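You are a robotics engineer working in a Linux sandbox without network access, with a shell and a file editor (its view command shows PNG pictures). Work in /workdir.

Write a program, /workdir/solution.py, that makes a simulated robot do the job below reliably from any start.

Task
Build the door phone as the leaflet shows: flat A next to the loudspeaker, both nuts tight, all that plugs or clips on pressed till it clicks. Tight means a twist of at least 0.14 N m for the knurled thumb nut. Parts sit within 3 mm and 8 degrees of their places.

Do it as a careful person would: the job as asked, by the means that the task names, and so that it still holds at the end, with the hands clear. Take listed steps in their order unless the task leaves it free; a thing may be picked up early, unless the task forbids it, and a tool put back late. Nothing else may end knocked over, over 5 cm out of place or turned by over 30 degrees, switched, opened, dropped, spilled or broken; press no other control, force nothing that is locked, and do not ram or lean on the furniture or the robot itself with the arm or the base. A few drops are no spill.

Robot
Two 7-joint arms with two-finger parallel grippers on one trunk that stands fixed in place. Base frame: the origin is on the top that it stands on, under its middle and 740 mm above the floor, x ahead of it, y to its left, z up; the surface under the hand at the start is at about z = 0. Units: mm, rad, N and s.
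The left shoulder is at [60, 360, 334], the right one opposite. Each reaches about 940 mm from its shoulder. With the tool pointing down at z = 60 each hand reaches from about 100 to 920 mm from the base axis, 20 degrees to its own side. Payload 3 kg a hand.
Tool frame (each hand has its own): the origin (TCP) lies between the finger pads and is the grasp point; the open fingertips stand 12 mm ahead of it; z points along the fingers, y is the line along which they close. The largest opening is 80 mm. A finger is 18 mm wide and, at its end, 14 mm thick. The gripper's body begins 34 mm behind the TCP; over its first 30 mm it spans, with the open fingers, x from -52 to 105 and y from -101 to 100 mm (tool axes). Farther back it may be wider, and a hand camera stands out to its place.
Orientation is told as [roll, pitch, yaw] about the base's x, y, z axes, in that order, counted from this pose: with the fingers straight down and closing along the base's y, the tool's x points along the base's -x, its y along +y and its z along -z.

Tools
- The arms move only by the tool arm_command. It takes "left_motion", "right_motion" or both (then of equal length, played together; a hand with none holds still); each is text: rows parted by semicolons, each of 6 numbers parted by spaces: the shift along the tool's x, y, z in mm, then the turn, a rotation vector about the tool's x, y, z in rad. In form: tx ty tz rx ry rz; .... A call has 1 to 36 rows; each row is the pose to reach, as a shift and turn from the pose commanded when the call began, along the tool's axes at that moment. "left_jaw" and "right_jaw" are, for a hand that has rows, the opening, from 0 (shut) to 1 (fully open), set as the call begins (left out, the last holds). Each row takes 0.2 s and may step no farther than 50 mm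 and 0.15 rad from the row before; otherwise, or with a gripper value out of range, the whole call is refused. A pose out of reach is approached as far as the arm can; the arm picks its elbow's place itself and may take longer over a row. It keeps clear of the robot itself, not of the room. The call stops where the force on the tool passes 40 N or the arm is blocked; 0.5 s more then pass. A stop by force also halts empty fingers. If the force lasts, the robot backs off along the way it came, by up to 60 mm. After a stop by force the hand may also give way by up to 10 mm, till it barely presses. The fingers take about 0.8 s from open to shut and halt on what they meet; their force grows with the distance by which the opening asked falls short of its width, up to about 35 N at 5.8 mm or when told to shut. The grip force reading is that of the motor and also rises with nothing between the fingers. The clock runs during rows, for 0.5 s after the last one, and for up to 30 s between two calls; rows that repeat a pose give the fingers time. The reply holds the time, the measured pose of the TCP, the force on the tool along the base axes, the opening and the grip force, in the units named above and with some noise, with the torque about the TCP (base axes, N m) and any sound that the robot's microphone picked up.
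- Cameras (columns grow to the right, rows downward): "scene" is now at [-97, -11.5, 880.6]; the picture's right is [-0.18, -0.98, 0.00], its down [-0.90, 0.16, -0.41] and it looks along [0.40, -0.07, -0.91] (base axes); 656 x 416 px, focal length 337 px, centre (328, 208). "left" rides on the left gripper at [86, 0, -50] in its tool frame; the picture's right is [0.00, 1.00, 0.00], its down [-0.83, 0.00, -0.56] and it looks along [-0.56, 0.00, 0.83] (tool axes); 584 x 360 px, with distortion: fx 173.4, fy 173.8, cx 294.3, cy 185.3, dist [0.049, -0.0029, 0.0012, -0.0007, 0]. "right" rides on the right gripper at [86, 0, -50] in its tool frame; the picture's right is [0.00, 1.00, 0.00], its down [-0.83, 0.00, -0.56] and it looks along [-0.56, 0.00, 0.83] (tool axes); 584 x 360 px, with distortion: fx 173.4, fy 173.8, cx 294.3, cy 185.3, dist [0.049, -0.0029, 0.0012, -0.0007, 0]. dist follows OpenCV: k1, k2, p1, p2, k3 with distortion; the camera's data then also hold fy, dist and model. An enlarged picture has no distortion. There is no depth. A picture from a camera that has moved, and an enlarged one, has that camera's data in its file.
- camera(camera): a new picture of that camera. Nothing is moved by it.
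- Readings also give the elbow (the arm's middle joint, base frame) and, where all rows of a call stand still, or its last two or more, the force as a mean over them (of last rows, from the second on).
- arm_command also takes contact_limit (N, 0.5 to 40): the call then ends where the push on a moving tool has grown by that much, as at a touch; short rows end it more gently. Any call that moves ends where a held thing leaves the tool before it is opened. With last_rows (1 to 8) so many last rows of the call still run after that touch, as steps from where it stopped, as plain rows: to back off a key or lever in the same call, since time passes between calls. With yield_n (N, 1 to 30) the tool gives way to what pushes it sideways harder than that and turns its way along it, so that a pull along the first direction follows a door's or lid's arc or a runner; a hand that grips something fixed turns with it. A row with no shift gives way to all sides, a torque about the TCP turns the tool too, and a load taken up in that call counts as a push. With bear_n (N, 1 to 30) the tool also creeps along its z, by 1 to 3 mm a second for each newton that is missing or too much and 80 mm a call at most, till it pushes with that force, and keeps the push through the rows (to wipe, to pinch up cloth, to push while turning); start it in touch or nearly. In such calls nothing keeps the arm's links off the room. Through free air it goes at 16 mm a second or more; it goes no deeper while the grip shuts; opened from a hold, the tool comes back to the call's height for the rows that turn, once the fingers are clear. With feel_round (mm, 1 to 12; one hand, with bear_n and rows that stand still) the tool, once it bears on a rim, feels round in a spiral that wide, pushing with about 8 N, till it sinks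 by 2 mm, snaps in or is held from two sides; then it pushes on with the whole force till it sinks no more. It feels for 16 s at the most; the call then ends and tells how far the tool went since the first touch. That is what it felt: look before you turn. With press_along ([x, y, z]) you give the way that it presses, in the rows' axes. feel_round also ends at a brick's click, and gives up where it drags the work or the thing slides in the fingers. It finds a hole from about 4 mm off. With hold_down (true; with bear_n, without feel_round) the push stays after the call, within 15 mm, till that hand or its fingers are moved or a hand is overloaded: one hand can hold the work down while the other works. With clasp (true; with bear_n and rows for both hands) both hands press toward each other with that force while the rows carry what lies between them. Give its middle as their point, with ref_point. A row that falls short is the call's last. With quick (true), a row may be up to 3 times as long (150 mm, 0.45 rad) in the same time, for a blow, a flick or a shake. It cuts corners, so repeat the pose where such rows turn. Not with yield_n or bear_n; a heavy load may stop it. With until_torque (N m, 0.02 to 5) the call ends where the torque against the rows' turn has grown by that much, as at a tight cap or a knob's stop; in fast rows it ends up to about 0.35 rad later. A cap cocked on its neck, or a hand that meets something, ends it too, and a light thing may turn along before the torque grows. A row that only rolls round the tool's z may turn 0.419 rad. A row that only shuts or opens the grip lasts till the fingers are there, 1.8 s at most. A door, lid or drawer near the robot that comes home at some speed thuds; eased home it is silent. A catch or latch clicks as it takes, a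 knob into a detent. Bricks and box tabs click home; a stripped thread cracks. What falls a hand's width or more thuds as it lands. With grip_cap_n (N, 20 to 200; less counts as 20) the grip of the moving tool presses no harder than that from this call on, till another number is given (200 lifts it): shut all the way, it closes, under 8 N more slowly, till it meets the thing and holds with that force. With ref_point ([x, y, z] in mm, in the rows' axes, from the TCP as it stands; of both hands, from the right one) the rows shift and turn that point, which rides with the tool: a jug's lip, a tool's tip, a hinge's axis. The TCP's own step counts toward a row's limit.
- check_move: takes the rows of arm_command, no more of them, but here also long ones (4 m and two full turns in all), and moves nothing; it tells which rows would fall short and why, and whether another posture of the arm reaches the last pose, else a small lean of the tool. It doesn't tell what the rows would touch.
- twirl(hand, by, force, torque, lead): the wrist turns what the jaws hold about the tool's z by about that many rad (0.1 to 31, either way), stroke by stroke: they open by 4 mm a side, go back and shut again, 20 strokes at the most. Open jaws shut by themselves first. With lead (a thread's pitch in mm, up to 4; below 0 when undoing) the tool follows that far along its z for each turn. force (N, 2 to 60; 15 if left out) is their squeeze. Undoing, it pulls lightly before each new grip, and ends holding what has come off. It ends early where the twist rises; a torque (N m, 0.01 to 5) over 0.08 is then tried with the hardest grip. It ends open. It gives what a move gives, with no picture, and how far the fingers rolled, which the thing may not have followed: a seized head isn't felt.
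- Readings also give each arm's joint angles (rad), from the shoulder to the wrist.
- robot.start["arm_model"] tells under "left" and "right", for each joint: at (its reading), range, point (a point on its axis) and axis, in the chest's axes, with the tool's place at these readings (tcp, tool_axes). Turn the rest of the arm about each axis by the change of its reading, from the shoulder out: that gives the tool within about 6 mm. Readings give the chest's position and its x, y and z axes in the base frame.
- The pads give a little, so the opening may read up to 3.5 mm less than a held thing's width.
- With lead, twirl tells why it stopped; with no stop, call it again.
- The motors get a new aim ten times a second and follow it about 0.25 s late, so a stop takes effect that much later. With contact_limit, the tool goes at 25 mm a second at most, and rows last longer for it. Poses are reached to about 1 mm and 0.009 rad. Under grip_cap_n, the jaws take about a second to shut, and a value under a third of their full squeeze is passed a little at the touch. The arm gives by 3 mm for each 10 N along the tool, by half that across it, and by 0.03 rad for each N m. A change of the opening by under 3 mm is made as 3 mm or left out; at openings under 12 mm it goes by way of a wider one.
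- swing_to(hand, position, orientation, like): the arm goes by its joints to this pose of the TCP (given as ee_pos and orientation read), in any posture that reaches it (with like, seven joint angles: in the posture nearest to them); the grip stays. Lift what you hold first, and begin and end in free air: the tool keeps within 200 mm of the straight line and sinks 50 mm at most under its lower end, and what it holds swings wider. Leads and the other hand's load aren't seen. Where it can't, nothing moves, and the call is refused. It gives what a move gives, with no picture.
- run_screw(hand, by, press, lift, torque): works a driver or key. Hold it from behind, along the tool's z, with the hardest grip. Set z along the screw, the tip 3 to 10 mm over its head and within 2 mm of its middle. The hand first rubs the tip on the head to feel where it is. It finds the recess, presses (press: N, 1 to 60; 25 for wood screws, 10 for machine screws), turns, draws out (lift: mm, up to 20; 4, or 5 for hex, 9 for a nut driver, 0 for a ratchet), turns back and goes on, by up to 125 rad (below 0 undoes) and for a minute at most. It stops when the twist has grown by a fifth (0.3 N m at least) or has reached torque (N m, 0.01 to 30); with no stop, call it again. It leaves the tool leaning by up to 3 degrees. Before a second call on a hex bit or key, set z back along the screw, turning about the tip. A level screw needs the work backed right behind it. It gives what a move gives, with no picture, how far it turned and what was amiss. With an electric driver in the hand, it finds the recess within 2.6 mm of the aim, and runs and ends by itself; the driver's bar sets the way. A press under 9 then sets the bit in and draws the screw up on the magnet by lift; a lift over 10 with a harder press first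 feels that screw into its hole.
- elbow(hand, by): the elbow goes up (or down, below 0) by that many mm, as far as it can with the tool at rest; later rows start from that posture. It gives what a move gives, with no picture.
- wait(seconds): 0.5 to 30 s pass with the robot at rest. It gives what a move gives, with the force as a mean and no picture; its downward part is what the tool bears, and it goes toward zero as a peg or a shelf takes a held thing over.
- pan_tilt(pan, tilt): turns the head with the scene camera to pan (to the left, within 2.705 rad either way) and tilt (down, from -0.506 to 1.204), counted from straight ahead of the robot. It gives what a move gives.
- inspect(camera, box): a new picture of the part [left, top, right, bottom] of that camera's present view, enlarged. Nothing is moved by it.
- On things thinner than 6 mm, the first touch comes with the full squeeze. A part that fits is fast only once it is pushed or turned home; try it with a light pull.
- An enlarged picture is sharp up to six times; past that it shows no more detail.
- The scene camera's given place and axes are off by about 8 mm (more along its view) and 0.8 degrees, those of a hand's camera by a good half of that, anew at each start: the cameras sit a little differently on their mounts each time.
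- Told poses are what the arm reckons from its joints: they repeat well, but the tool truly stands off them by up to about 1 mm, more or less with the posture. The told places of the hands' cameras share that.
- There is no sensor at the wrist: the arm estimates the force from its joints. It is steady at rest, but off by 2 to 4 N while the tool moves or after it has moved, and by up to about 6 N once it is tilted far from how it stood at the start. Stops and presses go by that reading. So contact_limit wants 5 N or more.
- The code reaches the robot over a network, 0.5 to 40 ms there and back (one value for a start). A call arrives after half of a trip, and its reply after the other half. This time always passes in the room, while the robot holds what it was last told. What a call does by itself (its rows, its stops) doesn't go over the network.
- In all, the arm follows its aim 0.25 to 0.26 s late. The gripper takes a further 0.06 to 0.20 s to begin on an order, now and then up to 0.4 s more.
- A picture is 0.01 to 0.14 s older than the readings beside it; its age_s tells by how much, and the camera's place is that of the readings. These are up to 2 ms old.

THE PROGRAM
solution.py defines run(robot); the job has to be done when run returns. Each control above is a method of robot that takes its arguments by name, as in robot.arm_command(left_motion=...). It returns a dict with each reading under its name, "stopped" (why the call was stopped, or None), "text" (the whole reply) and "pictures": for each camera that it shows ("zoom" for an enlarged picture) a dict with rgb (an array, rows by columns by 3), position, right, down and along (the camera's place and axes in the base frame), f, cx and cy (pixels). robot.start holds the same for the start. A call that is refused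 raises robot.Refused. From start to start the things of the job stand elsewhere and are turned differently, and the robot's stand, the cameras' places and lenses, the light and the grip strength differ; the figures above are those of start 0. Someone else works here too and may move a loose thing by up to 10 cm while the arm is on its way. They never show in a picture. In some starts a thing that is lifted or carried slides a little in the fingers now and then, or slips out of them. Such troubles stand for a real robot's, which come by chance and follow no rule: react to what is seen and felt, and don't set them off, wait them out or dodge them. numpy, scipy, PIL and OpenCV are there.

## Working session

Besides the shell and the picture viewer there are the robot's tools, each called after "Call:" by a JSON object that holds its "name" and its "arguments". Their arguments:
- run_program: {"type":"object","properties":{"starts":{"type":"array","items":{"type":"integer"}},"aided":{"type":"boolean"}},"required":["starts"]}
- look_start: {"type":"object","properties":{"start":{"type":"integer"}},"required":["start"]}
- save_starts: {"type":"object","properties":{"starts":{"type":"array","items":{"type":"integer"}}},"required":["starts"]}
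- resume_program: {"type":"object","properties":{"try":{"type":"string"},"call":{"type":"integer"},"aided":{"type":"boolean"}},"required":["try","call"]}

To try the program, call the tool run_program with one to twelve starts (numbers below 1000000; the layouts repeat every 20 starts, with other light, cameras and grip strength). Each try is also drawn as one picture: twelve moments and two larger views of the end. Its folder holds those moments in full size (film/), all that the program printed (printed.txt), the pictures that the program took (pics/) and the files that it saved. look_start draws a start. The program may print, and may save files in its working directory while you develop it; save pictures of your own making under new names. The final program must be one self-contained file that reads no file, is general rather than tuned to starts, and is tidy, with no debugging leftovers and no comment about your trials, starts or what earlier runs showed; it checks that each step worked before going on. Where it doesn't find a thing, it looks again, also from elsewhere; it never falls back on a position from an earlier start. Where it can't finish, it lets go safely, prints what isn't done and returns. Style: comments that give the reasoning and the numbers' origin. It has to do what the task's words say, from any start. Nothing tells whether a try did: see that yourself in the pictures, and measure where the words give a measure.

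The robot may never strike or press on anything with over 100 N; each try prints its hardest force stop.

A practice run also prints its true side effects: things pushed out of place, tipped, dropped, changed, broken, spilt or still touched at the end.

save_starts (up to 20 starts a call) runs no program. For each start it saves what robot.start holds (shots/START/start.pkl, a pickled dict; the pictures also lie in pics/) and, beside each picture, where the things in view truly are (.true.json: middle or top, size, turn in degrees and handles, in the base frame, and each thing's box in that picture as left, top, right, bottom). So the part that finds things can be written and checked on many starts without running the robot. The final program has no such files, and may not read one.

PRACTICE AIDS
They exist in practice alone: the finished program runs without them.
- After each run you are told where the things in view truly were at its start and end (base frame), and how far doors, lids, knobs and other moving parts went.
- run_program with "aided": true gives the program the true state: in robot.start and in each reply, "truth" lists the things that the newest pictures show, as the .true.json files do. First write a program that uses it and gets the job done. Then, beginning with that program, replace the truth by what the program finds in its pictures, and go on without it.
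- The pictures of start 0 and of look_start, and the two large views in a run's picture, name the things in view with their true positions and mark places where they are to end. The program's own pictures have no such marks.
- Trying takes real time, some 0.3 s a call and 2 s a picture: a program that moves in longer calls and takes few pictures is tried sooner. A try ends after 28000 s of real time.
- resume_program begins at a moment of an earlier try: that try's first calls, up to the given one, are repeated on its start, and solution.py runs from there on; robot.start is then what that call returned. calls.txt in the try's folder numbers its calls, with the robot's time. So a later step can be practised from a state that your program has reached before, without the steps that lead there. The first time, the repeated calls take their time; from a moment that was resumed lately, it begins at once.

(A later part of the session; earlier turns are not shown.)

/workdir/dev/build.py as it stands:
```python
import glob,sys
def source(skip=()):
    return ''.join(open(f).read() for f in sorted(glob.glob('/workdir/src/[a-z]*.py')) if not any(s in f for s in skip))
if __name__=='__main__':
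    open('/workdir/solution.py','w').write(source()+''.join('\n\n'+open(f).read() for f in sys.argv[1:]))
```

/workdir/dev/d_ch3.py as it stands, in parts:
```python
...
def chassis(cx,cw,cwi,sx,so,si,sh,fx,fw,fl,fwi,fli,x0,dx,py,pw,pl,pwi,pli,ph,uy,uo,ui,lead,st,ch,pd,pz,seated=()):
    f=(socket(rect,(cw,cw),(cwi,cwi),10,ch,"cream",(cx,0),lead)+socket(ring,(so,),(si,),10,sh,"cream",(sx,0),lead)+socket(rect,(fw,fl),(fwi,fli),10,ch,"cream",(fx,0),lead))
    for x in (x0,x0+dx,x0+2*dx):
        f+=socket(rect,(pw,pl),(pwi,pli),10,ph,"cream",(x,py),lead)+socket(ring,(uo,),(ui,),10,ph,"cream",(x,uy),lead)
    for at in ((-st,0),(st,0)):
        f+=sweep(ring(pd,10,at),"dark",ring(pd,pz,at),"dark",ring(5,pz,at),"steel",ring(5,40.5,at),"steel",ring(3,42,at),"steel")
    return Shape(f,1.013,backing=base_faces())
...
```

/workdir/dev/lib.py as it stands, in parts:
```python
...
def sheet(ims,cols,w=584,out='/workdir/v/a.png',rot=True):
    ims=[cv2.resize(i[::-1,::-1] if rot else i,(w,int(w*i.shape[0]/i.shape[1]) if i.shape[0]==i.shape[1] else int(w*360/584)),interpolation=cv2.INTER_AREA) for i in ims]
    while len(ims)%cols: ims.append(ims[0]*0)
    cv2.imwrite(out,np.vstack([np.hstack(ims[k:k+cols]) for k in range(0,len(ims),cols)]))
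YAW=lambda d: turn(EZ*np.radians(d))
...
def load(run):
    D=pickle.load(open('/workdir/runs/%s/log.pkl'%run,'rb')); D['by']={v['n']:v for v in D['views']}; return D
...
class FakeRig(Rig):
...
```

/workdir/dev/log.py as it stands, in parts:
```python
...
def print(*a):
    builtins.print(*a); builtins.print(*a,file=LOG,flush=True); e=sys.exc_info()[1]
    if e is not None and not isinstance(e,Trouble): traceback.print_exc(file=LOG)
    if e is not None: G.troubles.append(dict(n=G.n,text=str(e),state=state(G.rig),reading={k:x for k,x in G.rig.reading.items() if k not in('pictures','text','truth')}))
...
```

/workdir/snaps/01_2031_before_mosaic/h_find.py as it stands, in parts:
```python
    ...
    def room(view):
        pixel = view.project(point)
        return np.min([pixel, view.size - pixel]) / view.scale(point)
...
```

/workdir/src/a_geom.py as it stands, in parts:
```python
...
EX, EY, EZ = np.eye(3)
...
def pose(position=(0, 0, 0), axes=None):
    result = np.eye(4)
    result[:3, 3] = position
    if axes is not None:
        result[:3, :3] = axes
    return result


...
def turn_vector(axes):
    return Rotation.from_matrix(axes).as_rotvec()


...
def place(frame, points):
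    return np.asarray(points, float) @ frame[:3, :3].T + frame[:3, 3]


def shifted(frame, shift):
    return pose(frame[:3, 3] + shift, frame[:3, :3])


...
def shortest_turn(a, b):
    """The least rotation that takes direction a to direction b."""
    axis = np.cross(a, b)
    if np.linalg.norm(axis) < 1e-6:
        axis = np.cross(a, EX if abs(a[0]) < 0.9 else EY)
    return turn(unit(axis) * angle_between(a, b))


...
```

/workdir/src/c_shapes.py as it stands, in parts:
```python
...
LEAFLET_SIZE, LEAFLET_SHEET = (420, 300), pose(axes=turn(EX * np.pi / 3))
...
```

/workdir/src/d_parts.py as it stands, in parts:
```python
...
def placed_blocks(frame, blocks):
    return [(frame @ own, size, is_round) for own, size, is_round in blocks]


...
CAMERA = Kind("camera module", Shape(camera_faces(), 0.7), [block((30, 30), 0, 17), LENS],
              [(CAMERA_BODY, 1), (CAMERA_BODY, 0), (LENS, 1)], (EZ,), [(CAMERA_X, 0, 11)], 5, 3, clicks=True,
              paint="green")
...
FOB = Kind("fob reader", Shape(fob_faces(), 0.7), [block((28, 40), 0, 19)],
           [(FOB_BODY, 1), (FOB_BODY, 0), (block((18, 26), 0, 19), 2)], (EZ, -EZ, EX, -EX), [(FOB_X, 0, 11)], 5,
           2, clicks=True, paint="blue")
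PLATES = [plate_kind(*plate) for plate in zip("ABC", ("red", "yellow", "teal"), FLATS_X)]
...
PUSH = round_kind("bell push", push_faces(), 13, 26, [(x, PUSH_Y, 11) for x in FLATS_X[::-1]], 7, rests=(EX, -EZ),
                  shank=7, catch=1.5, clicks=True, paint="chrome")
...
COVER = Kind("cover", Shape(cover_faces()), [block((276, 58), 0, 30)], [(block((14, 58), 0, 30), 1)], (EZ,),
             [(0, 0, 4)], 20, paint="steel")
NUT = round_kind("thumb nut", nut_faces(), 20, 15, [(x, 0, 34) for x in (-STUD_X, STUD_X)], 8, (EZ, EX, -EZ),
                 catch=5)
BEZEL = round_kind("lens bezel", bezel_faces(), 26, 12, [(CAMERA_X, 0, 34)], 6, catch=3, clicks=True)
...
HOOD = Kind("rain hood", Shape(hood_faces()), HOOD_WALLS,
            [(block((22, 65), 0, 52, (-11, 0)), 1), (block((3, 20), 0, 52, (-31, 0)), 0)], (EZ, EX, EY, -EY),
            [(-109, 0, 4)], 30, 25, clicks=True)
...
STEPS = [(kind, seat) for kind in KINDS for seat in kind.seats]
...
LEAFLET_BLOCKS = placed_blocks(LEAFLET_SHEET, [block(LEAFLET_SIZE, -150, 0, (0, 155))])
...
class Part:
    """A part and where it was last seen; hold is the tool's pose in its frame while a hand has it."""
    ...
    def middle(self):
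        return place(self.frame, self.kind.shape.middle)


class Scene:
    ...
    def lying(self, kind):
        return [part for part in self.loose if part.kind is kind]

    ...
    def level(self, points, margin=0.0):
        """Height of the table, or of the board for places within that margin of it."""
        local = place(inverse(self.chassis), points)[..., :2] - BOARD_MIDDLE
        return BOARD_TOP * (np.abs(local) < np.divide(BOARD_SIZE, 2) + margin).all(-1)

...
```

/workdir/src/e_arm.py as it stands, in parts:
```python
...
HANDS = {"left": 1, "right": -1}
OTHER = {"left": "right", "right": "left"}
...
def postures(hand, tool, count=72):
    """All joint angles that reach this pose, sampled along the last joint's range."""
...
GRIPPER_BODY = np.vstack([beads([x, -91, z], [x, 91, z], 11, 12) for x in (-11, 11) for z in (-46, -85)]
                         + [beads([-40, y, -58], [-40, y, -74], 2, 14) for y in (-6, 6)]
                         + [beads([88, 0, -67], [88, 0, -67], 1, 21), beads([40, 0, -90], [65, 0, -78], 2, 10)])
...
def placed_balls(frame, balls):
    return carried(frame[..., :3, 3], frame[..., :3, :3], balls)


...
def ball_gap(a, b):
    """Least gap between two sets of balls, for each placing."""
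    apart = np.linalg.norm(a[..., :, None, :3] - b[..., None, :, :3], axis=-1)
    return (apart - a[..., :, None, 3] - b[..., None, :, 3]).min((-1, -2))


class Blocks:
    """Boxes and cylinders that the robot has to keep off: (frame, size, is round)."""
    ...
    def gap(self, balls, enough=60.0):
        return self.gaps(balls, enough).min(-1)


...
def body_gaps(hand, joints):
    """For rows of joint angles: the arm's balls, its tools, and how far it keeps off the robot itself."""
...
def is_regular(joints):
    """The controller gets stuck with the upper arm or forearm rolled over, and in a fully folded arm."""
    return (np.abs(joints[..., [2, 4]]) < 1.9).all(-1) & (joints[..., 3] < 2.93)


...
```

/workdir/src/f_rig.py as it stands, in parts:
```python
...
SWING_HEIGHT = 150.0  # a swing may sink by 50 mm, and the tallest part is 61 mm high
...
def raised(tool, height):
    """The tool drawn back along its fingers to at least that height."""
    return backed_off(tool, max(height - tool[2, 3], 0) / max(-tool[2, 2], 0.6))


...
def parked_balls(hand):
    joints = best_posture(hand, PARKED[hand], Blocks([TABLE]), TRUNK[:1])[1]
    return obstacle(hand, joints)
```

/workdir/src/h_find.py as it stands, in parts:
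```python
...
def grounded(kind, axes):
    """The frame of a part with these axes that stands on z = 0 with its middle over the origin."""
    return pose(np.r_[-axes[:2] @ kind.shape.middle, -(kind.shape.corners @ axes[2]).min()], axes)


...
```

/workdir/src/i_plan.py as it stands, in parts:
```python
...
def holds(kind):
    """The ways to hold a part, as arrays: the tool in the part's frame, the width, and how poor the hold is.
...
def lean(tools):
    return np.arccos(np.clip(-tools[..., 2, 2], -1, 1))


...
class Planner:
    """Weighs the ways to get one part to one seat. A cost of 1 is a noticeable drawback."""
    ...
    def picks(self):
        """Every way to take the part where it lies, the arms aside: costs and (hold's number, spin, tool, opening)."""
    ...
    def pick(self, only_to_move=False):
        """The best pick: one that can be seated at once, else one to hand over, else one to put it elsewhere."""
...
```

```bash
cd /workdir && nproc && free -g | head -2 && grep -n "inspect" runs/039_start100/calls.txt | awk '{print $1}' | cut -d: -f2 | tr '\n' ' ' | cut -c1-1500; echo; cat runs/039_start100/pics/470_zoom.json; cd dev; python3 - <<'EOF'
from lib import *
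import json,os
ns=[n for n in range(425,512) if os.path.exists('/workdir/runs/039_start100/pics/%03d_zoom.png'%n)]
print(ns)
for n in ns:
    j=json.load(open('/workdir/runs/039_start100/pics/%03d_zoom.json'%n)); print(n,np.round(j['position']),np.round(j['right'],2),round(j['f']))
EOF
```

```text
2
               total        used        free      shared  buff/cache   available
Mem:               3           0           3           0           0           3
3 4 6 9 13 16 20 23 24 25 26 27 28 29 32 35 39 42 46 49 50 51 52 53 54 55 59 61 68 73 74 77 89 93 95 101 105 106 109 118 123 125 132 137 138 141 151 157 160 167 171 172 175 184 188 194 196 203 208 209 212 221 226 228 234 239 240 243 252 257 260 266 269 271 273 280 285 286 289 301 305 307 313 326 329 336 340 342 344 352 358 359 362 373 378 381 388 391 393 395 402 408 409 412 421 425 427 429 432 435 446 449 456 466 470 481 484 495 499 509 511 512 513 514 515 516 519 520 521 522 523 524 527 538 541 551 554 566 570 582 586 596 599 612 613 614 615 616 617 620 621 622 623 624 625 628 638 642 654 658 669 673 683 686 697 700 711 712 713 714 715 716 719 720 721 722 723 724 728 741 745 756 760 772 775 789 792 805 809 822 823 824 825 826 827 830 831 832 833 834 835 838 850 854 867 870 883 887 899 903 915 918 930 931 932 933 934 935 938 939 940 941 942 943 946 958 962 973 977 990 993 1006 1009 1021 1025 1038 1039 1040 1041 1042 1043 1046 1047 1048 1049 1050 1051 1054 

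[429, 432, 434, 436, 444, 451, 452, 455, 465, 469, 471, 473, 476, 479, 491, 494, 501]
429 [ 183. -490.  158.] [-0.02  1.    0.  ] 700
432 [ 412. -173.  194.] [ 0.35  0.   -0.94] 695
434 [ 412. -173.  194.] [ 0.35  0.   -0.94] 691
436 [424. -76. 199.] [-0.35 -0.01  0.94] 856
444 [ 407. -118.  192.] [-0.36 -0.01  0.93] 660
451 [ 346. -102.  135.] [-0.5  -0.87 -0.01] 660
452 [ 346. -102.  135.] [-0.5  -0.87 -0.01] 488
455 [ 347. -103.  113.] [-0.5  -0.87 -0.  ] 522
465 [ 349. -104.  143.] [-0.5  -0.87 -0.  ] 571
469 [426.  17. 188.] [ 1.   -0.01 -0.  ] 252
471 [425.  18. 138.] [1.   0.   0.01] 195
473 [422.  17. 134.] [ 1.   -0.01  0.09] 193
476 [425. -56. 316.] [ 0.76  0.65 -0.02] 392
479 [432.   6. 221.] [ 0.76  0.65 -0.02] 269
491 [432. -70. 310.] [-0.76  0.65  0.03] 389
494 [433. -59. 214.] [-0.76  0.65  0.03] 269
501 [ 423. -133.  190.] [-1.   -0.   -0.09] 254cat: runs/039_start100/pics/470_zoom.json: No such file or directory
```

```bash
cd /workdir/dev; python3 - <<'EOF'
from lib import *
import json,os
ns=[n for n in range(465,640) if os.path.exists('/workdir/runs/039_start100/pics/%03d_zoom.png'%n)]
print(ns)
ims=[]
for n in ns[:16]:
    im=cv2.imread('/workdir/runs/039_start100/pics/%03d_zoom.png'%n); im=np.ascontiguousarray(im[::-1,::-1]); cv2.putText(im,str(n),(5,25),0,.9,(0,255,255),2); ims.append(im)
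sheet(ims,4,470,rot=False)
EOF
```

```text
[465, 469, 471, 473, 476, 479, 491, 494, 501, 512, 516, 527, 530, 542, 546, 556, 558, 559, 560, 561, 562, 563, 567, 568, 569, 570, 571, 572, 575, 586, 589, 600, 603, 615, 619, 632, 636]
```

View /workdir/v/a.png

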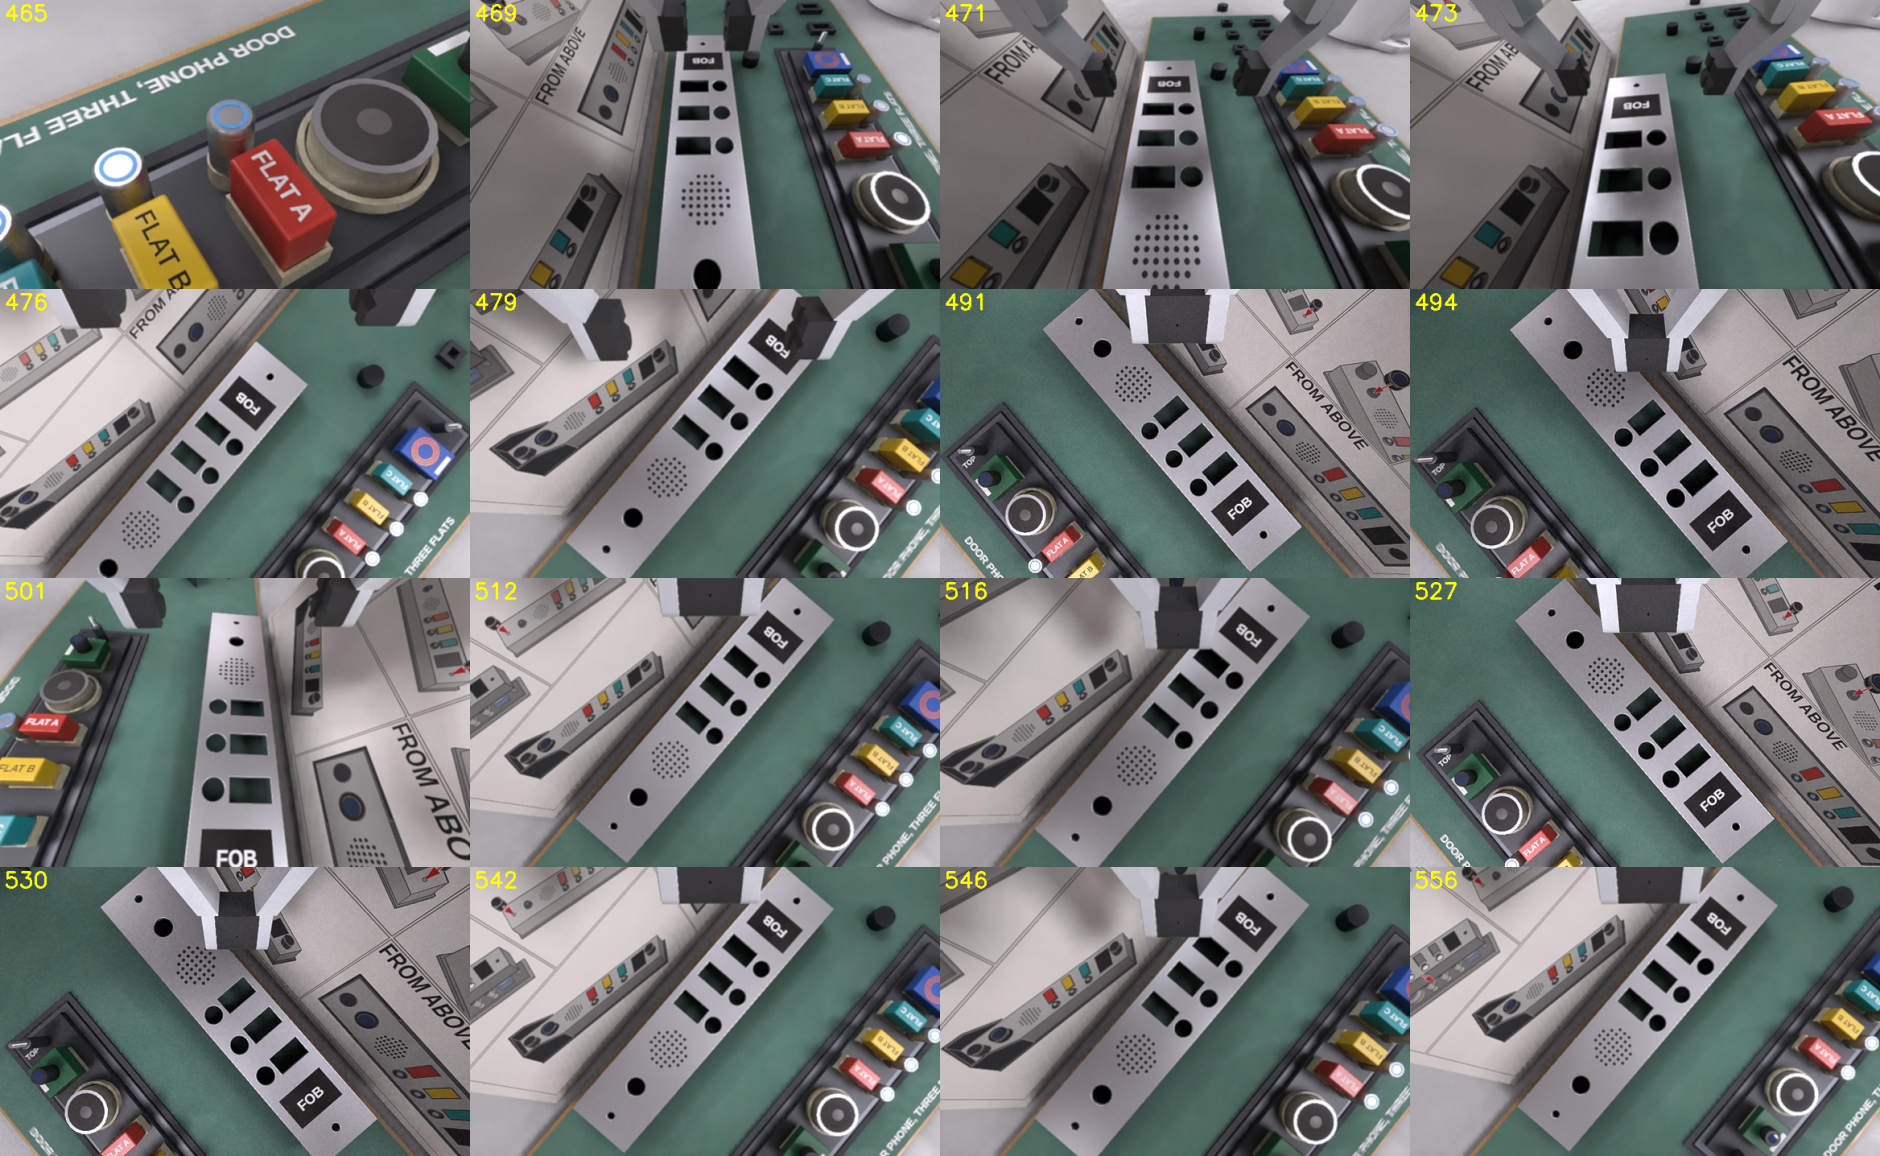

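```bash
cd /workdir/dev; cat > t23.py <<'EOF'
from lib import *
import os
for f in sorted(glob.glob('/workdir/runs/0[34][0278]_start*/log.pkl')):
    run=f.split('/')[-2]
    D=load(run)
    vs=[v for v in D['views'] if len(v['state']['seated'])==9 and v['state']['held'] is None]
    if len(vs)<3: continue
    v=vs[2]; rig=FakeRig(v['state'],v['reading']); sc=rig.scene
    if not sc.lying(COVER): continue
    p=sc.lying(COVER)[-1]
    T=[t for w in D['views'] for t in w['truth'] if 'leaflet' in t['name']]
    C=[t for t in v['truth'] if 'cover' in t['name']]
    lf=place(sc.leaflet@LEAFLET_SHEET,[0,155,0])
    pl=Planner(rig,p,COVER.seats[0]); costs,opts=pl.picks()
    tools,w,c=holds(COVER); lb=Blocks(placed_blocks(sc.leaflet,LEAFLET_BLOCKS))
    g=lb.gap(placed_balls(p.frame@tools,GRIPPER_BODY)); ok=lean(p.frame@tools)<0.1
    print(run,'leaflet',lf.round(1),T[0]['centre'] if T else '','cover',p.middle.round(1),C[0]['centre'] if C else '','options',len(opts),'best gap upright %.1f'%g[ok].max())
EOF
OPENBLAS_NUM_THREADS=1 python3 t23.py; python3 - <<'EOF'
import pickle,glob,json
for f in glob.glob('/workdir/shots/0/pics/*scene*.true.json')[:1]:
    for t in json.load(open(f)) if isinstance(json.load(open(f)),list) else json.load(open(f))['things']:
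        if 'leaflet' in t['name'] or 'table' in t['name']: print(t)
EOF
```

```text
032_start0 leaflet [560.8 -69.7 135.1] [583.0, -70.0, 133.0] cover [290.7 -70.7  27.4] [290.0, -71.0, 28.0] options 3433 best gap upright 60.0
032_start1 leaflet [611.1  80.8 134.9] [633.0, 80.0, 133.0] cover [340.7  81.5  26.9] [340.0, 81.0, 28.0] options 3397 best gap upright 60.0
032_start2 leaflet [ 562.5 -120.8  135.1] [583.0, -120.0, 133.0] cover [ 288.8 -121.3   27.6] [289.0, -121.0, 28.0] options 3430 best gap upright 60.0
032_start8 leaflet [614.8  40.1 135. ] [637.0, 41.0, 133.0] cover [341.  -71.2  27.4] [341.0, -71.0, 28.0] options 3381 best gap upright 60.0
037_start44 leaflet [611.9 -56.3 135.2] [633.0, -57.0, 133.0] cover [341.6 -71.5  27. ] [341.0, -70.0, 28.0] options 3428 best gap upright 60.0
037_start46 leaflet [610.8  79.8 134.8] [633.0, 80.0, 133.0] cover [340.   80.1  27.4] [340.0, 80.0, 28.0] options 3423 best gap upright 60.0
037_start49 leaflet [611.7  80.2 135. ] [633.0, 80.0, 133.0] cover [340.7  81.7  27.7] [340.0, 81.0, 28.0] options 3425 best gap upright 60.0
037_start50 leaflet [611.7  30.1 135. ] [633.0, 30.0, 133.0] cover [339.8  30.5  26.9] [340.0, 30.0, 28.0] options 3384 best gap upright 60.0
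037_start51 leaflet [615.9  61.9 134.7] [638.0, 62.0, 133.0] cover [341.2  81.6  26.9] [341.0, 81.0, 28.0] options 3389 best gap upright 60.0
037_start52 leaflet [617.4  60.9 134.9] [638.0, 61.0, 133.0] cover [341.5  81.3  27.6] [341.0, 82.0, 28.0] options 3428 best gap upright 60.0
037_start53 leaflet [561.2  30.4 135. ] [583.0, 30.0, 133.0] cover [291.5  31.5  27.1] [291.0, 31.0, 28.0] options 3405 best gap upright 60.0
038_start45 leaflet [610.5 -20.5 134.8] [633.0, -20.0, 133.0] cover [340.5 -20.   27.1] [340.0, -20.0, 28.0] options 3390 best gap upright 60.0
038_start48 leaflet [615.5  40.9 135.1] [637.0, 41.0, 133.0] cover [340.8 -70.8  27.4] [341.0, -71.0, 28.0] options 3407 best gap upright 60.0
038_start54 leaflet [615.7   9.1 135. ] [637.0, 9.0, 133.0] cover [340.4  30.6  27.2] [341.0, 31.0, 28.0] options 3398 best gap upright 60.0
038_start55 leaflet [564.4  32.1 135. ] [586.0, 31.0, 133.0] cover [290.5  29.5  27.4] [291.0, 30.0, 28.0] options 3424 best gap upright 60.0
038_start56 leaflet [ 510.3 -119.4  135.1] [533.0, -120.0, 133.0] cover [ 241.  -121.9   27.7] [241.0, -122.0, 28.0] options 3429 best gap upright 60.0
038_start57 leaflet [611.7  79.6 135.1] [633.0, 80.0, 133.0] cover [341.9  79.1  27.6] [341.0, 80.0, 28.0] options 3436 best gap upright 60.0
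038_start58 leaflet [618.5  44.3 135. ] [639.0, 44.0, 133.0] cover [340.7  30.6  27. ] [341.0, 30.0, 28.0] options 3418 best gap upright 60.0
038_start59 leaflet [610.9  80.4 134.9] [633.0, 80.0, 133.0] cover [339.9  81.   27.5] [341.0, 81.0, 28.0] options 3432 best gap upright 60.0
040_start102 leaflet [ 559.6 -119.9  134.9] [583.0, -120.0, 133.0] cover [ 291.4 -120.2   27.3] [290.0, -121.0, 28.0] options 3414 best gap upright 60.0
040_start106 leaflet [611.1  79.8 134.9] [633.0, 80.0, 133.0] cover [341.   80.6  27.6] [341.0, 81.0, 28.0] options 3362 best gap upright 60.0
040_start108 leaflet [615.7  40.6 135. ] [637.0, 41.0, 133.0] cover [341.2 -69.9  27.6] [341.0, -70.0, 28.0] options 3413 best gap upright 60.0
040_start109 leaflet [611.7  79.1 134.9] [633.0, 80.0, 133.0] cover [341.1  79.7  27.6] [341.0, 80.0, 28.0] options 3392 best gap upright 60.0
040_start110 leaflet [610.9  30.2 135. ] [633.0, 30.0, 133.0] cover [340.7  31.2  27.3] [341.0, 31.0, 28.0] options 3399 best gap upright 60.0
{'name': 'door phone leaflet', 'centre': [583.0, -70.0, 133.0], 'size': [420.0, 193.0, 265.0], 'yaw': -90.0, 'tilt': 0, 'foot_top_z': [0.0, 265.0], 'box': [216, 38, 377, 163]}
```

```bash
cd /workdir/dev; sed -i 's/v=vs\[2\]/v=vs[1]/' t23.py; OPENBLAS_NUM_THREADS=1 python3 t23.py | cut -c1-200; grep -h -A3 "== take cover" ../runs/0[34][78]_start*/log.txt | grep gripped
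```

```text
032_start0 leaflet [560.8 -69.7 135.1] [583.0, -70.0, 133.0] cover [425.9 -69.6  23.6] [425.0, -70.0, 24.0] options 588 best gap upright 3.6
032_start1 leaflet [611.1  80.8 134.9] [633.0, 80.0, 133.0] cover [475.6  80.1  23.5] [475.0, 80.0, 24.0] options 702 best gap upright 4.2
032_start2 leaflet [ 562.5 -120.8  135.1] [583.0, -120.0, 133.0] cover [407.8 -88.   23.8] [408.0, -88.0, 24.0] options 3488 best gap upright 21.2
032_start8 leaflet [614.8  40.1 135. ] [637.0, 41.0, 133.0] cover [475.2 -70.7  23.8] [475.0, -70.0, 24.0] options 1538 best gap upright 7.1
037_start44 leaflet [611.9 -56.3 135.2] [633.0, -57.0, 133.0] cover [476.  -71.2  23.2] [475.0, -70.0, 24.0] options 748 best gap upright 4.4
037_start46 leaflet [610.8  79.8 134.8] [633.0, 80.0, 133.0] cover [474.5  80.5  23.9] [475.0, 80.0, 24.0] options 1029 best gap upright 5.2
037_start49 leaflet [611.7  80.2 135. ] [633.0, 80.0, 133.0] cover [475.1  80.8  23.6] [475.0, 80.0, 24.0] options 1006 best gap upright 5.2
037_start50 leaflet [611.7  30.1 135. ] [633.0, 30.0, 133.0] cover [474.5  30.3  24.2] [475.0, 30.0, 24.0] options 1222 best gap upright 6.0
037_start51 leaflet [615.9  61.9 134.7] [638.0, 62.0, 133.0] cover [474.8  80.5  23.6] [475.0, 80.0, 24.0] options 1966 best gap upright 8.9
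037_start52 leaflet [617.4  60.9 134.9] [638.0, 61.0, 133.0] cover [475.4  80.2  23.5] [475.0, 80.0, 24.0] options 2196 best gap upright 9.9
037_start53 leaflet [561.2  30.4 135. ] [583.0, 30.0, 133.0] cover [420.5  64.6  23.4] [420.0, 64.0, 24.0] options 1868 best gap upright 8.5
038_start45 leaflet [610.5 -20.5 134.8] [633.0, -20.0, 133.0] cover [474.9 -19.7  24.1] [475.0, -20.0, 24.0] options 872 best gap upright 4.7
038_start48 leaflet [615.5  40.9 135.1] [637.0, 41.0, 133.0] cover [475.  -70.1  24. ] [475.0, -70.0, 24.0] options 1740 best gap upright 7.8
038_start54 leaflet [615.7   9.1 135. ] [637.0, 9.0, 133.0] cover [473.9  30.3  23.5] [475.0, 30.0, 24.0] options 2189 best gap upright 9.8
038_start55 leaflet [564.4  32.1 135. ] [586.0, 31.0, 133.0] cover [424.9  29.8  23.8] [425.0, 30.0, 24.0] options 1739 best gap upright 7.8
038_start56 leaflet [ 510.3 -119.4  135.1] [533.0, -120.0, 133.0] cover [ 375.3 -120.4   23.7] [375.0, -120.0, 24.0] options 652 best gap upright 3.8
038_start57 leaflet [611.7  79.6 135.1] [633.0, 80.0, 133.0] cover [451.   79.1  23.6] [450.0, 80.0, 24.0] options 3567 best gap upright 26.0
038_start58 leaflet [618.5  44.3 135. ] [639.0, 44.0, 133.0] cover [475.1  30.7  23.7] [475.0, 30.0, 24.0] options 2353 best gap upright 11.2
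038_start59 leaflet [610.9  80.4 134.9] [633.0, 80.0, 133.0] cover [474.4  80.1  23.7] [475.0, 80.0, 24.0] options 1006 best gap upright 5.1
040_start102 leaflet [ 559.6 -119.9  134.9] [583.0, -120.0, 133.0] cover [408.8 -86.7  23.9] [408.0, -88.0, 24.0] options 3282 best gap upright 17.9
040_start106 leaflet [611.1  79.8 134.9] [633.0, 80.0, 133.0] cover [474.5  79.6  24.2] [475.0, 80.0, 24.0] options 1114 best gap upright 5.6
040_start108 leaflet [615.7  40.6 135. ] [637.0, 41.0, 133.0] cover [475.5 -69.7  24. ] [475.0, -70.0, 24.0] options 1589 best gap upright 7.3
040_start109 leaflet [611.7  79.1 134.9] [633.0, 80.0, 133.0] cover [475.1  78.9  23.6] [475.0, 80.0, 24.0] options 1012 best gap upright 5.2
040_start110 leaflet [610.9  30.2 135. ] [633.0, 30.0, 133.0] cover [475.1  30.2  23.7] [475.0, 30.0, 24.0] options 840 best gap upright 4.6
 433  614 gripped r w58.0/58 open +12.0 lean 0/0 [ 0.    0.   34.75]
 506  714 gripped l w57.9/58 open +12.0 lean 0/0 [-0.    0.   33.75]
 432  607 gripped r w57.8/58 open +12.0 lean 0/0 [ 0.    0.   33.75]
 415  574 gripped l w58.0/58 open +12.0 lean 0/0 [-0.    0.   33.25]
 441  634 gripped r w57.8/58 open +12.0 lean 0/0 [ 0.    0.   30.75]
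 448  612 gripped r w57.7/58 open +12.0 lean 0/0 [ 0.    0.   29.25]
 453  667 gripped r w57.8/58 open +12.0 lean 0/0 [ 0.    0.   30.75]
 424  586 gripped l w57.9/58 open +12.0 lean 0/0 [-0.    0.   34.75]
 467  673 gripped l w57.7/58 open +12.0 lean 0/0 [-0.    0.   32.25]
 454  649 gripped r w57.8/58 open +12.0 lean 0/0 [ 0.    0.   29.25]
 439  598 gripped l w58.0/58 open +12.0 lean 0/0 [-0.    0.   32.25]
 537  761 gripped l w58.7/58 open +9.0 lean 5/0 [-0.    0.   29.25]
 463  606 gripped r w58.0/58 open +12.0 lean 0/0 [ 0.    0.   29.25]
 408  599 gripped r w58.0/58 open +12.0 lean 0/0 [ 0.    0.   27.25]
 437  575 gripped r w58.0/58 open +12.0 lean 0/0 [ 0.    0.   33.75]
```

```bash
cd /workdir/dev; cat > t24.py <<'EOF'
from lib import *
D=load('040_start107'); v=D['by'][66]; st=D['states'].get(74) ; v2=D['by'][66]
rig=FakeRig(v2['state'],v2['reading']); sc=rig.scene; p=sc.lying(CAMERA)[-1]; print(p.middle)
pl=Planner(rig,p,CAMERA.seats[0]); costs,opts=pl.picks(); print(len(opts))
tools=p.frame@np.array([s@t for _,s,t,_ in opts])
import collections
for hand in HANDS:
    why=collections.Counter(); best=[]
    seen=set()
    for t in tools:
        key=tuple(np.round(t[:3,:3].ravel(),1))
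        if key in seen: continue
        seen.add(key)
        r=[]
        for name,T in (('low',t),('high',raised(t,SWING_HEIGHT))):
            J=postures(hand,T); J=J[is_regular(J)]
            if not len(J): r.append(name+' noIK'); continue
            balls,_,g=body_gaps(hand,J); links=balls[:,:-len(GRIPPER_BODY)-2]
            G=np.array([g,pl.room.gap(links)-10,ball_gap(balls,parked_balls(OTHER[hand]))-10]); k=G.min(0).argmax()
            r.append(name+' '+str(G[:,k].round()))
        if 'noIK' not in r[0]: print(hand,'z',t[:3,2].round(2),'x',t[:3,0].round(2),r)
EOF
OPENBLAS_NUM_THREADS=1 python3 t24.py | cut -c1-200 | head -70; cat t_col.py | head -40
```

```text
[183.35 365.38  14.6 ]
8545
left z [-0.63 -0.32 -0.71] x [-0.63 -0.32  0.71] ['low [ -2.  23. 448.]', 'high [121.  50. 443.]']
left z [-0.67 -0.24 -0.7 ] x [-0.63 -0.32  0.71] ['low [  1.  46. 196.]', 'high [104.  50. 226.]']
left z [-0.59 -0.4  -0.7 ] x [-0.63 -0.32  0.71] ['low [ -4.  41. 449.]', 'high [116.  46. 467.]']
left z [-0.4   0.59 -0.7 ] x [-0.32  0.63  0.71] ['low [-28.  50. 225.]', 'high [ 58.  50. 315.]']
right z [-0.23 -0.12 -0.97] x [ 0.86  0.44 -0.26] ['low [-29.  50. -21.]', 'high [ 17.  50. -16.]']
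right z [-0. -0. -1.] x [ 0.89  0.45 -0.  ] ['low [-33.  50. -22.]', 'high [-33.  50. -69.]']
right z [ 0.23  0.12 -0.97] x [0.86 0.44 0.26] ['low [-78.  50. -26.]', 'high [-71.  50. -94.]']
right z [ 0.45  0.23 -0.87] x [0.77 0.39 0.5 ] ['low [-103.   50.  -25.]', 'high [-107.   50. -104.]']
right z [ 0.63  0.32 -0.71] x [0.63 0.32 0.71] ['low [-102.   32.   10.]', 'high [-94.  50. -47.]']
right z [ 0.45  0.23 -0.87] x [-0.77 -0.39 -0.5 ] ['low [-103.   50.  -25.]', 'high [-107.   50. -104.]']
right z [ 0.23  0.12 -0.97] x [-0.86 -0.44 -0.26] ['low [-78.  50. -26.]', 'high [-72.  50. -94.]']
right z [-0. -0. -1.] x [-0.89 -0.45  0.  ] ['low [-70.  50. -37.]', 'high [-71.  50. -69.]']
right z [-0.23 -0.12 -0.97] x [-0.86 -0.44  0.26] ['low [-56.  50. -26.]', 'high [-28.  50. -24.]']
right z [-0.23  0.45 -0.87] x [ 0.39 -0.77 -0.5 ] ['low [-44.  50.  40.]', 'high [23. 50. 38.]']
right z [-0.12  0.23 -0.97] x [ 0.44 -0.86 -0.26] ['low [-59.  50. -50.]', 'high [-27.  50.  -7.]']
right z [-0. -0. -1.] x [ 0.45 -0.89  0.  ] ['low [-74.  50. -30.]', 'high [-72.  50. -73.]']
right z [ 0.12 -0.23 -0.97] x [ 0.44 -0.86  0.26] ['low [-98.  50. -53.]', 'high noIK']
right z [ 0.12 -0.23 -0.97] x [-0.44  0.86 -0.26] ['low [-98.  50. -53.]', 'high noIK']
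right z [-0. -0. -1.] x [-0.45  0.89 -0.  ] ['low [-74.  50. -46.]', 'high [-72.  50. -74.]']
right z [-0.12  0.23 -0.97] x [-0.44  0.86  0.26] ['low [-59.  50.  -6.]', 'high [-27.  50.   1.]']
right z [-0.23  0.45 -0.87] x [-0.39  0.77  0.5 ] ['low [-44.  50.  48.]', 'high [20. 50. 38.]']
right z [-0.32  0.63 -0.71] x [-0.32  0.63  0.71] ['low [-31.  40. 110.]', 'high [77. 50. 70.]']
right z [-0.19 -0.2  -0.96] x [ 0.86  0.44 -0.26] ['low [-42.  50. -27.]', 'high noIK']
right z [ 0.04 -0.08 -1.  ] x [ 0.89  0.45 -0.  ] ['low [-57.  50. -39.]', 'high [-40.  50. -94.]']
right z [ 0.27  0.04 -0.96] x [0.86 0.44 0.26] ['low [-88.  50. -32.]', 'high [ -85.   50. -112.]']
right z [ 0.48  0.15 -0.86] x [0.77 0.39 0.5 ] ['low [-121.   50.  -23.]', 'high [-108.   50.  -89.]']
right z [ 0.67  0.24 -0.7 ] x [0.63 0.32 0.71] ['low [-113.   50.   -8.]', 'high [-90.  50. -43.]']
right z [ 0.4   0.31 -0.86] x [-0.77 -0.39 -0.5 ] ['low [-85.  50. -25.]', 'high [-107.   50. -103.]']
right z [ 0.19  0.2  -0.96] x [-0.86 -0.44 -0.26] ['low [-72.  50. -21.]', 'high [-71.  50. -93.]']
right z [-0.04  0.08 -1.  ] x [-0.89 -0.45  0.  ] ['low [-64.  50. -46.]', 'high [-56.  50. -55.]']
right z [-0.27 -0.04 -0.96] x [-0.86 -0.44  0.26] ['low [-52.  50. -44.]', 'high [-19.  50.  -8.]']
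right z [-0.48 -0.15 -0.86] x [-0.77 -0.39  0.5 ] ['low [-28.  50. -23.]', 'high noIK']
right z [-0.31  0.4  -0.86] x [ 0.39 -0.77 -0.5 ] ['low [-38.  50.  41.]', 'high [32. 50. 44.]']
right z [-0.2   0.19 -0.96] x [ 0.44 -0.86 -0.26] ['low [-54.  50. -38.]', 'high [-19.  50.   5.]']
right z [-0.08 -0.04 -1.  ] x [ 0.45 -0.89  0.  ] ['low [-69.  50. -44.]', 'high [-60.  50. -58.]']
right z [ 0.04 -0.27 -0.96] x [ 0.44 -0.86  0.26] ['low [-106.   50.  -64.]', 'high noIK']
right z [ 0.2  -0.19 -0.96] x [-0.44  0.86 -0.26] ['low [-101.   50.  -51.]', 'high [-111.   50. -122.]']
right z [ 0.08  0.04 -1.  ] x [-0.45  0.89 -0.  ] ['low [-77.  50. -31.]', 'high [-81.  50. -82.]']
right z [-0.04  0.27 -0.96] x [-0.44  0.86  0.26] ['low [-63.  50.  -2.]', 'high [-33.  50. -16.]']
right z [-0.15  0.48 -0.86] x [-0.39  0.77  0.5 ] ['low [-49.  50. -33.]', 'high [ 5. 50. 24.]']
right z [-0.24  0.67 -0.7 ] x [-0.32  0.63  0.71] ['low [-35.  20. 101.]', 'high [69. 50. 54.]']
right z [-0.48 -0.15 -0.86] x [ 0.77  0.39 -0.5 ] ['low [ 5. 50. 13.]', 'high noIK']
right z [-0.27 -0.04 -0.96] x [ 0.86  0.44 -0.26] ['low [-12.  50.  -4.]', 'high [23. 50. -2.]']
right z [-0.04  0.08 -1.  ] x [ 0.89  0.45 -0.  ] ['low [-29.  50. -19.]', 'high [-23.  50. -47.]']
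right z [ 0.19  0.2  -0.96] x [0.86 0.44 0.26] ['low [-64.  50. -21.]', 'high [-71.  50. -93.]']
right z [ 0.4   0.31 -0.86] x [0.77 0.39 0.5 ] ['low [-85.  50. -25.]', 'high [-107.   50. -103.]']
right z [ 0.59  0.4  -0.7 ] x [0.63 0.32 0.71] ['low [-90.  27.  10.]', 'high [-88.  50. -47.]']
right z [ 0.48  0.15 -0.86] x [-0.77 -0.39 -0.5 ] ['low [-121.   50.  -23.]', 'high [-108.   50.  -89.]']
right z [ 0.27  0.04 -0.96] x [-0.86 -0.44 -0.26] ['low [-88.  50. -32.]', 'high [ -87.   50. -112.]']
right z [ 0.04 -0.08 -1.  ] x [-0.89 -0.45  0.  ] ['low [-74.  50. -46.]', 'high [-85.  50. -94.]']
right z [-0.19 -0.2  -0.96] x [-0.86 -0.44  0.26] ['low [-60.  50. -31.]', 'high noIK']
right z [-0.15  0.48 -0.86] x [ 0.39 -0.77 -0.5 ] ['low [-49.  50.  51.]', 'high [15. 50. 35.]']
right z [-0.04  0.27 -0.96] x [ 0.44 -0.86 -0.26] ['low [-63.  50.  11.]', 'high [-33.  50. -16.]']
right z [ 0.08  0.04 -1.  ] x [ 0.45 -0.89  0.  ] ['low [-77.  50. -27.]', 'high [-81.  50. -81.]']
right z [ 0.2  -0.19 -0.96] x [ 0.44 -0.86  0.26] ['low [-101.   50.  -51.]', 'high [-111.   50. -114.]']
right z [ 0.04 -0.27 -0.96] x [-0.44  0.86 -0.26] ['low [-97.  50. -53.]', 'high noIK']
right z [-0.08 -0.04 -1.  ] x [-0.45  0.89 -0.  ] ['low [-69.  50. -28.]', 'high [-60.  50. -58.]']
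right z [-0.2   0.19 -0.96] x [-0.44  0.86  0.26] ['low [-54.  50.   2.]', 'high [-19.  50. -11.]']
right z [-0.31  0.4  -0.86] x [-0.39  0.77  0.5 ] ['low [-38.  50.  50.]', 'high [32. 50. 44.]']
right z [-0.4   0.59 -0.7 ] x [-0.32  0.63  0.71] ['low [-28.  48. 110.]', 'high [86. 50. 86.]']
from lib import *
M=pickle.load(open('mounts.pkl','rb'))
SH={'loudspeaker':speaker_faces(),'camera':camera_faces(),'fob':fob_faces(),'red':plate_faces('red'),'yellow':plate_faces('yellow'),'teal':plate_faces('teal'),'nut':nut_faces(),'bezel':bezel_faces(),'hood':hood_faces(),'chassis':chassis_faces(),'cover':cover_faces()}
SH={k:Shape(v) for k,v in SH.items()}
rows=[]
for s,f in sorted(SURVEYS.items()):
    shots,T=pickle.load(open(f,'rb'))
    for tag,h,p,r in shots:
        if tag!='survey': continue
        tool=tool_of(r,h); v=View(p,tool@M[s][h]@inverse(tool)@told(p))
        im=cv2.GaussianBlur(v.rgb,(0,0),1.5); px=im.reshape(-1,3)[::7]; m=px.mean(1)
        g=px[(px[:,1]>px[:,0]*1.2)&(px[:,1]>px[:,2]*1.03)]; w=px[(np.ptp(px,axis=1)<0.15*m)&(m>1.2*np.median(g[:,1]))]
        G=np.median(g,0); rows.append((s,h,'board',G,G))
        if len(w)>3000: rows.append((s,h,'table',np.median(w,0),G))
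        for t in T:
            k=[k for k in SH if k in t['name']]
            if not k or t['tilt']: continue
            sh=SH[k[0]]; F=pose([*t['centre'][:2],t['foot_top_z'][0]],YAW(t['yaw']))
            if not v.inside(v.project(F[:3,3]),40): continue
            F,sc,_=fit_edges(sh,F,[v],leeway(F,np.eye(3),[3,3,.3],[.002,.002,.05]),(3,2,1))
            if sc<0.5: continue
            eye=place(inverse(F),v.eye); b=sh.corners; P=np.random.uniform(b.min(0),b.max(0),(3000,3))
            cs=[sh.colours_seen(eye,P+d) for d in ([0,0,0],[.8,0,0],[-.8,0,0],[0,.8,0],[0,-.8,0])]; ok=np.all([c==cs[0] for c in cs],0); pix=v.project(place(F,P)); ok&=v.inside(pix,2)
            col=v.sample(pix[None])[0]
            for c in set(cs[0][ok])-{''}:
                q=col[ok&(cs[0]==c)]
                if len(q)>4: rows.append((s,h,k[0]+':'+c,np.median(q,0),G))
pickle.dump(rows,open('cols.pkl','wb'))
for name in sorted({r[2] for r in rows}):
    A=np.array([r[3] for r in rows if r[2]==name]); G=np.array([r[4] for r in rows if r[2]==name])
    def ch(A): 
        L=np.log(A+15); return np.c_[L[:,0]-L[:,1],L[:,2]-L[:,1]]
    c=ch(A); l=np.log((A.mean(1)+15)/(G.mean(1)+15))
    print('%-20s n%3d'%(name,len(A)),np.median(A,0).round(),'chroma',c.mean(0),'sd',c.std(0),'rel sd',(c-ch(G)).std(0),'lum %.2f %.2f..%.2f'%(np.median(l),l.min(),l.max()),'abs %d..%d'%(A.mean(1).min(),A.mean(1).max()))
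```

```bash
cd /workdir/dev; cat > t25.py <<'EOF'
# map of where a part can be picked at all: t25.py KIND
from lib import *
import sys
kind={'camera':CAMERA,'push':PUSH,'nut':NUT,'fob':FOB,'plate':PLATES[0],'hood':HOOD}[sys.argv[1]]
D=load('040_start107'); v2=D['by'][57]
rig=FakeRig(v2['state'],v2['reading']); sc=rig.scene; sc.loose=[]
sc.chassis=pose([390,-200,9],sc.chassis[:3,:3]); sc.leaflet=shifted(sc.leaflet,[50,-280,0])
xs=range(260,-61,-40); ys=range(640,-1,-40)
print('    '+''.join('%4d'%y for y in ys))
for x in xs:
    row=''
    for y in ys:
        if np.hypot(x-60,y-360)<85 or np.hypot(x,y)<60: row+='   #'; continue
        F=shifted(grounded(kind,YAW(27)@shortest_turn(kind.rests[0],EZ)),[x,y,sc.level(np.array([x,y,0]))])
        p=Part(kind,F); sc.loose=[p]; pl=Planner(rig,p,kind.seats[0]); k=pl.pick(True)
        row+='   '+(k.hand[0] if k else '.')
    print('%4d'%x+row,flush=True)
EOF
(OPENBLAS_NUM_THREADS=1 timeout 560 python3 t25.py camera > /tmp/m1.txt &  OPENBLAS_NUM_THREADS=1 timeout 560 python3 t25.py push > /tmp/m2.txt; wait); cat /tmp/m1.txt /tmp/m2.txt; cat probe.py | head -30; cat t_probe.py | head -40
```

```text
     640 600 560 520 480 440 400 360 320 280 240 200 160 120  80  40   0
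 260   l   l   l   l   l   r   r   r   r   r   r   r   r   r   r   r   r
 220   l   l   l   l   l   l   l   r   r   r   r   r   r   r   r   r   l
 180   l   l   l   l   l   l   l   l   .   r   r   r   r   r   r   r   l
 140   l   l   l   l   l   .   .   #   .   r   r   r   r   r   r   r   r
 100   l   l   l   l   l   .   #   #   #   .   r   r   r   r   r   r   r
  60   l   l   l   l   l   #   #   #   #   #   .   r   r   r   r   r   r
  20   l   l   l   l   l   .   #   #   #   .   .   r   .   r   r   #   #
 -20   l   l   l   l   l   .   .   #   .   .   r   r   r   r   r   #   #
 -60   l   l   l   l   l   l   l   .   r   r   r   r   r   r   r   r   .
     640 600 560 520 480 440 400 360 320 280 240 200 160 120  80  40   0
 260   l   l   l   l   l   r   r   r   r   r   r   r   r   r   r   r   l
 220   l   l   l   l   l   l   l   r   r   r   r   r   r   r   r   r   l
 180   l   l   l   l   l   l   .   .   .   r   r   r   r   r   r   r   l
 140   l   l   l   l   l   .   .   #   .   .   r   r   r   r   r   r   l
 100   l   l   l   l   .   .   #   #   #   .   r   r   r   r   r   r   r
  60   l   l   l   l   .   #   #   #   #   #   .   r   r   r   r   r   .
  20   l   l   l   l   .   .   #   #   #   .   .   r   .   .   .   #   #
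 -20   l   l   l   l   l   .   .   #   .   .   r   r   r   r   r   #   #
 -60   l   l   l   l   l   l   .   .   r   r   r   r   r   r   r   .   .

import pickle,re
def run(robot):
    rig=Rig(robot,Scene()); out=[]
    for h in HANDS: rig.park(h)
    base=np.array([60,-360,0.])
    for hand in HANDS:
        rig.travel(hand,pose([380,-250 if hand=='left' else -360,250],DOWN))
        T0=rig.tool(hand)
        for az in ((0,45,-35) if hand=='left' else (0,50,-50)):
            d=turn(EZ*np.radians(az))@EX
            for yaw,tip,z in itertools.product((0,45,90,-45,-90),(0,0.5),(20,70,130)):
                if hand=='right' and tip==0 and z!=20: continue
                axes=turn(np.cross(EZ,d)*tip)@turn(EZ*np.radians(az+yaw))@DOWN
                A=pose(base+300*d+z*EZ,axes); B=pose(base+60*d+z*EZ,axes)
                rows=[step_between(T0,shifted(A,(250-z)*EZ)),step_between(T0,A),step_between(T0,B)]
                try: t=robot.check_move(**{hand+'_motion':';'.join(' '.join('%.4f'%x for x in r) for r in rows)})['text']
                except robot.Refused as e: t='REF '+str(e)
                out.append((hand,az,yaw,tip,z,A,B,t))
        rig.park(hand)
    pickle.dump(out,open('probe.pkl','wb')); print(out[0][-1]); print(out[-1][-1])
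from lib import *
import re
P=pickle.load(open('../runs/030_start0/probe.pkl','rb')); base=np.array([60,-360,0.])
for hand,az,yaw,tip,z,A,B,t in P:
    if 'row 1' in t or 'row 2' in t: continue
    m=re.search(r"row 3: (.*?); short by (\S+) mm and (\S+) rad",t)
    if not m or 'body' not in m.group(1): continue
    s=float(m.group(2)); T=shifted(B,unit(A[:3,3]-B[:3,3])*s)
    g=placed_balls(T,np.vstack([GRIPPER_BODY,beads([0,-50,0],[0,50,0],2,15)])); d=np.hypot(*(g[:,:2]-base[:2]).T)-g[:,3]; k=d.argmin()
    c,q=best_posture(hand,T,Blocks([TABLE]),TRUNK[:1]*0+[0,0,-999,1]); 
    print(hand[0],'az%4d yaw%4d tip%.1f z%4d'%(az,yaw,tip,z),'r %3d'%(60+s),'grip dist %3d at z %3d ball %2d'%(d[k],g[k,2],k),'model', 'ok %d'%body_gaps(hand,q)[2][0] if q is not None else 'no')
```

```bash
cd /workdir/dev; cat > t26.py <<'EOF'
from lib import *
import json
D=load('040_start100'); v=D['by'][59]; st=v['state']; rig=FakeRig(st,v['reading']); sc=rig.scene
print('leaflet',place(sc.leaflet@LEAFLET_SHEET,[0,155,0]), np.degrees(np.arctan2(sc.leaflet[1,0],sc.leaflet[0,0])), turn_vector(sc.leaflet[:3,:3]))
for p in sc.loose: print(p.kind.name,p.middle.round(),'%.2f'%p.score)
sc.loose=[p for p in sc.loose if p.kind in (COVER,NUT,BEZEL,HOOD)]; sc.seated=tuple(STEPS[:9])
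def pic(n,hand):
    j=json.load(open('/workdir/runs/039_start100/pics/%03d_zoom.json'%n)); j['rgb']=cv2.imread('/workdir/runs/039_start100/pics/%03d_zoom.png'%n)[...,::-1]
    return j
print(pic(469,'left').keys(), pic(469,'left').get('camera'))
EOF
OPENBLAS_NUM_THREADS=1 python3 t26.py; cat ../runs/039_start100/pics/469_zoom.json
```

```text
leaflet [561.01 -69.14 135.3 ] -89.85778197595208 [ 0.   -0.   -1.57]
name plate A [ 303. -410.   21.] 0.73
name plate B [ 243. -423.   21.] 0.72
name plate C [369. -92.  22.] 0.73
fob reader [160. 176.  10.] 0.75
loudspeaker [255. 124.  14.] 0.77
camera module [165.  96.  15.] 0.63
cover [425. -69.  24.] 0.79
lens bezel [ 304. -494.    6.] 0.73
thumb nut [ 366. -191.   17.] 0.69
thumb nut [ 380. -312.   17.] 0.63
rain hood [383. 244.  35.] 0.63
bell push [ 171. -489.    6.] 0.65
bell push [ 352. -261.   15.] 0.58
bell push [ 391. -353.   16.] 0.56
dict_keys(['position', 'right', 'down', 'along', 'f', 'cx', 'cy', 'age_s', 'rgb']) None
{"position": [425.5, 16.7, 188.1], "right": [1.0, -0.0078, -0.0014], "down": [-0.0057, -0.8282, 0.5604], "along": [-0.0056, -0.5604, -0.8282], "f": 252.1, "cx": 296.1, "cy": 208.9, "age_s": 0.04}
```

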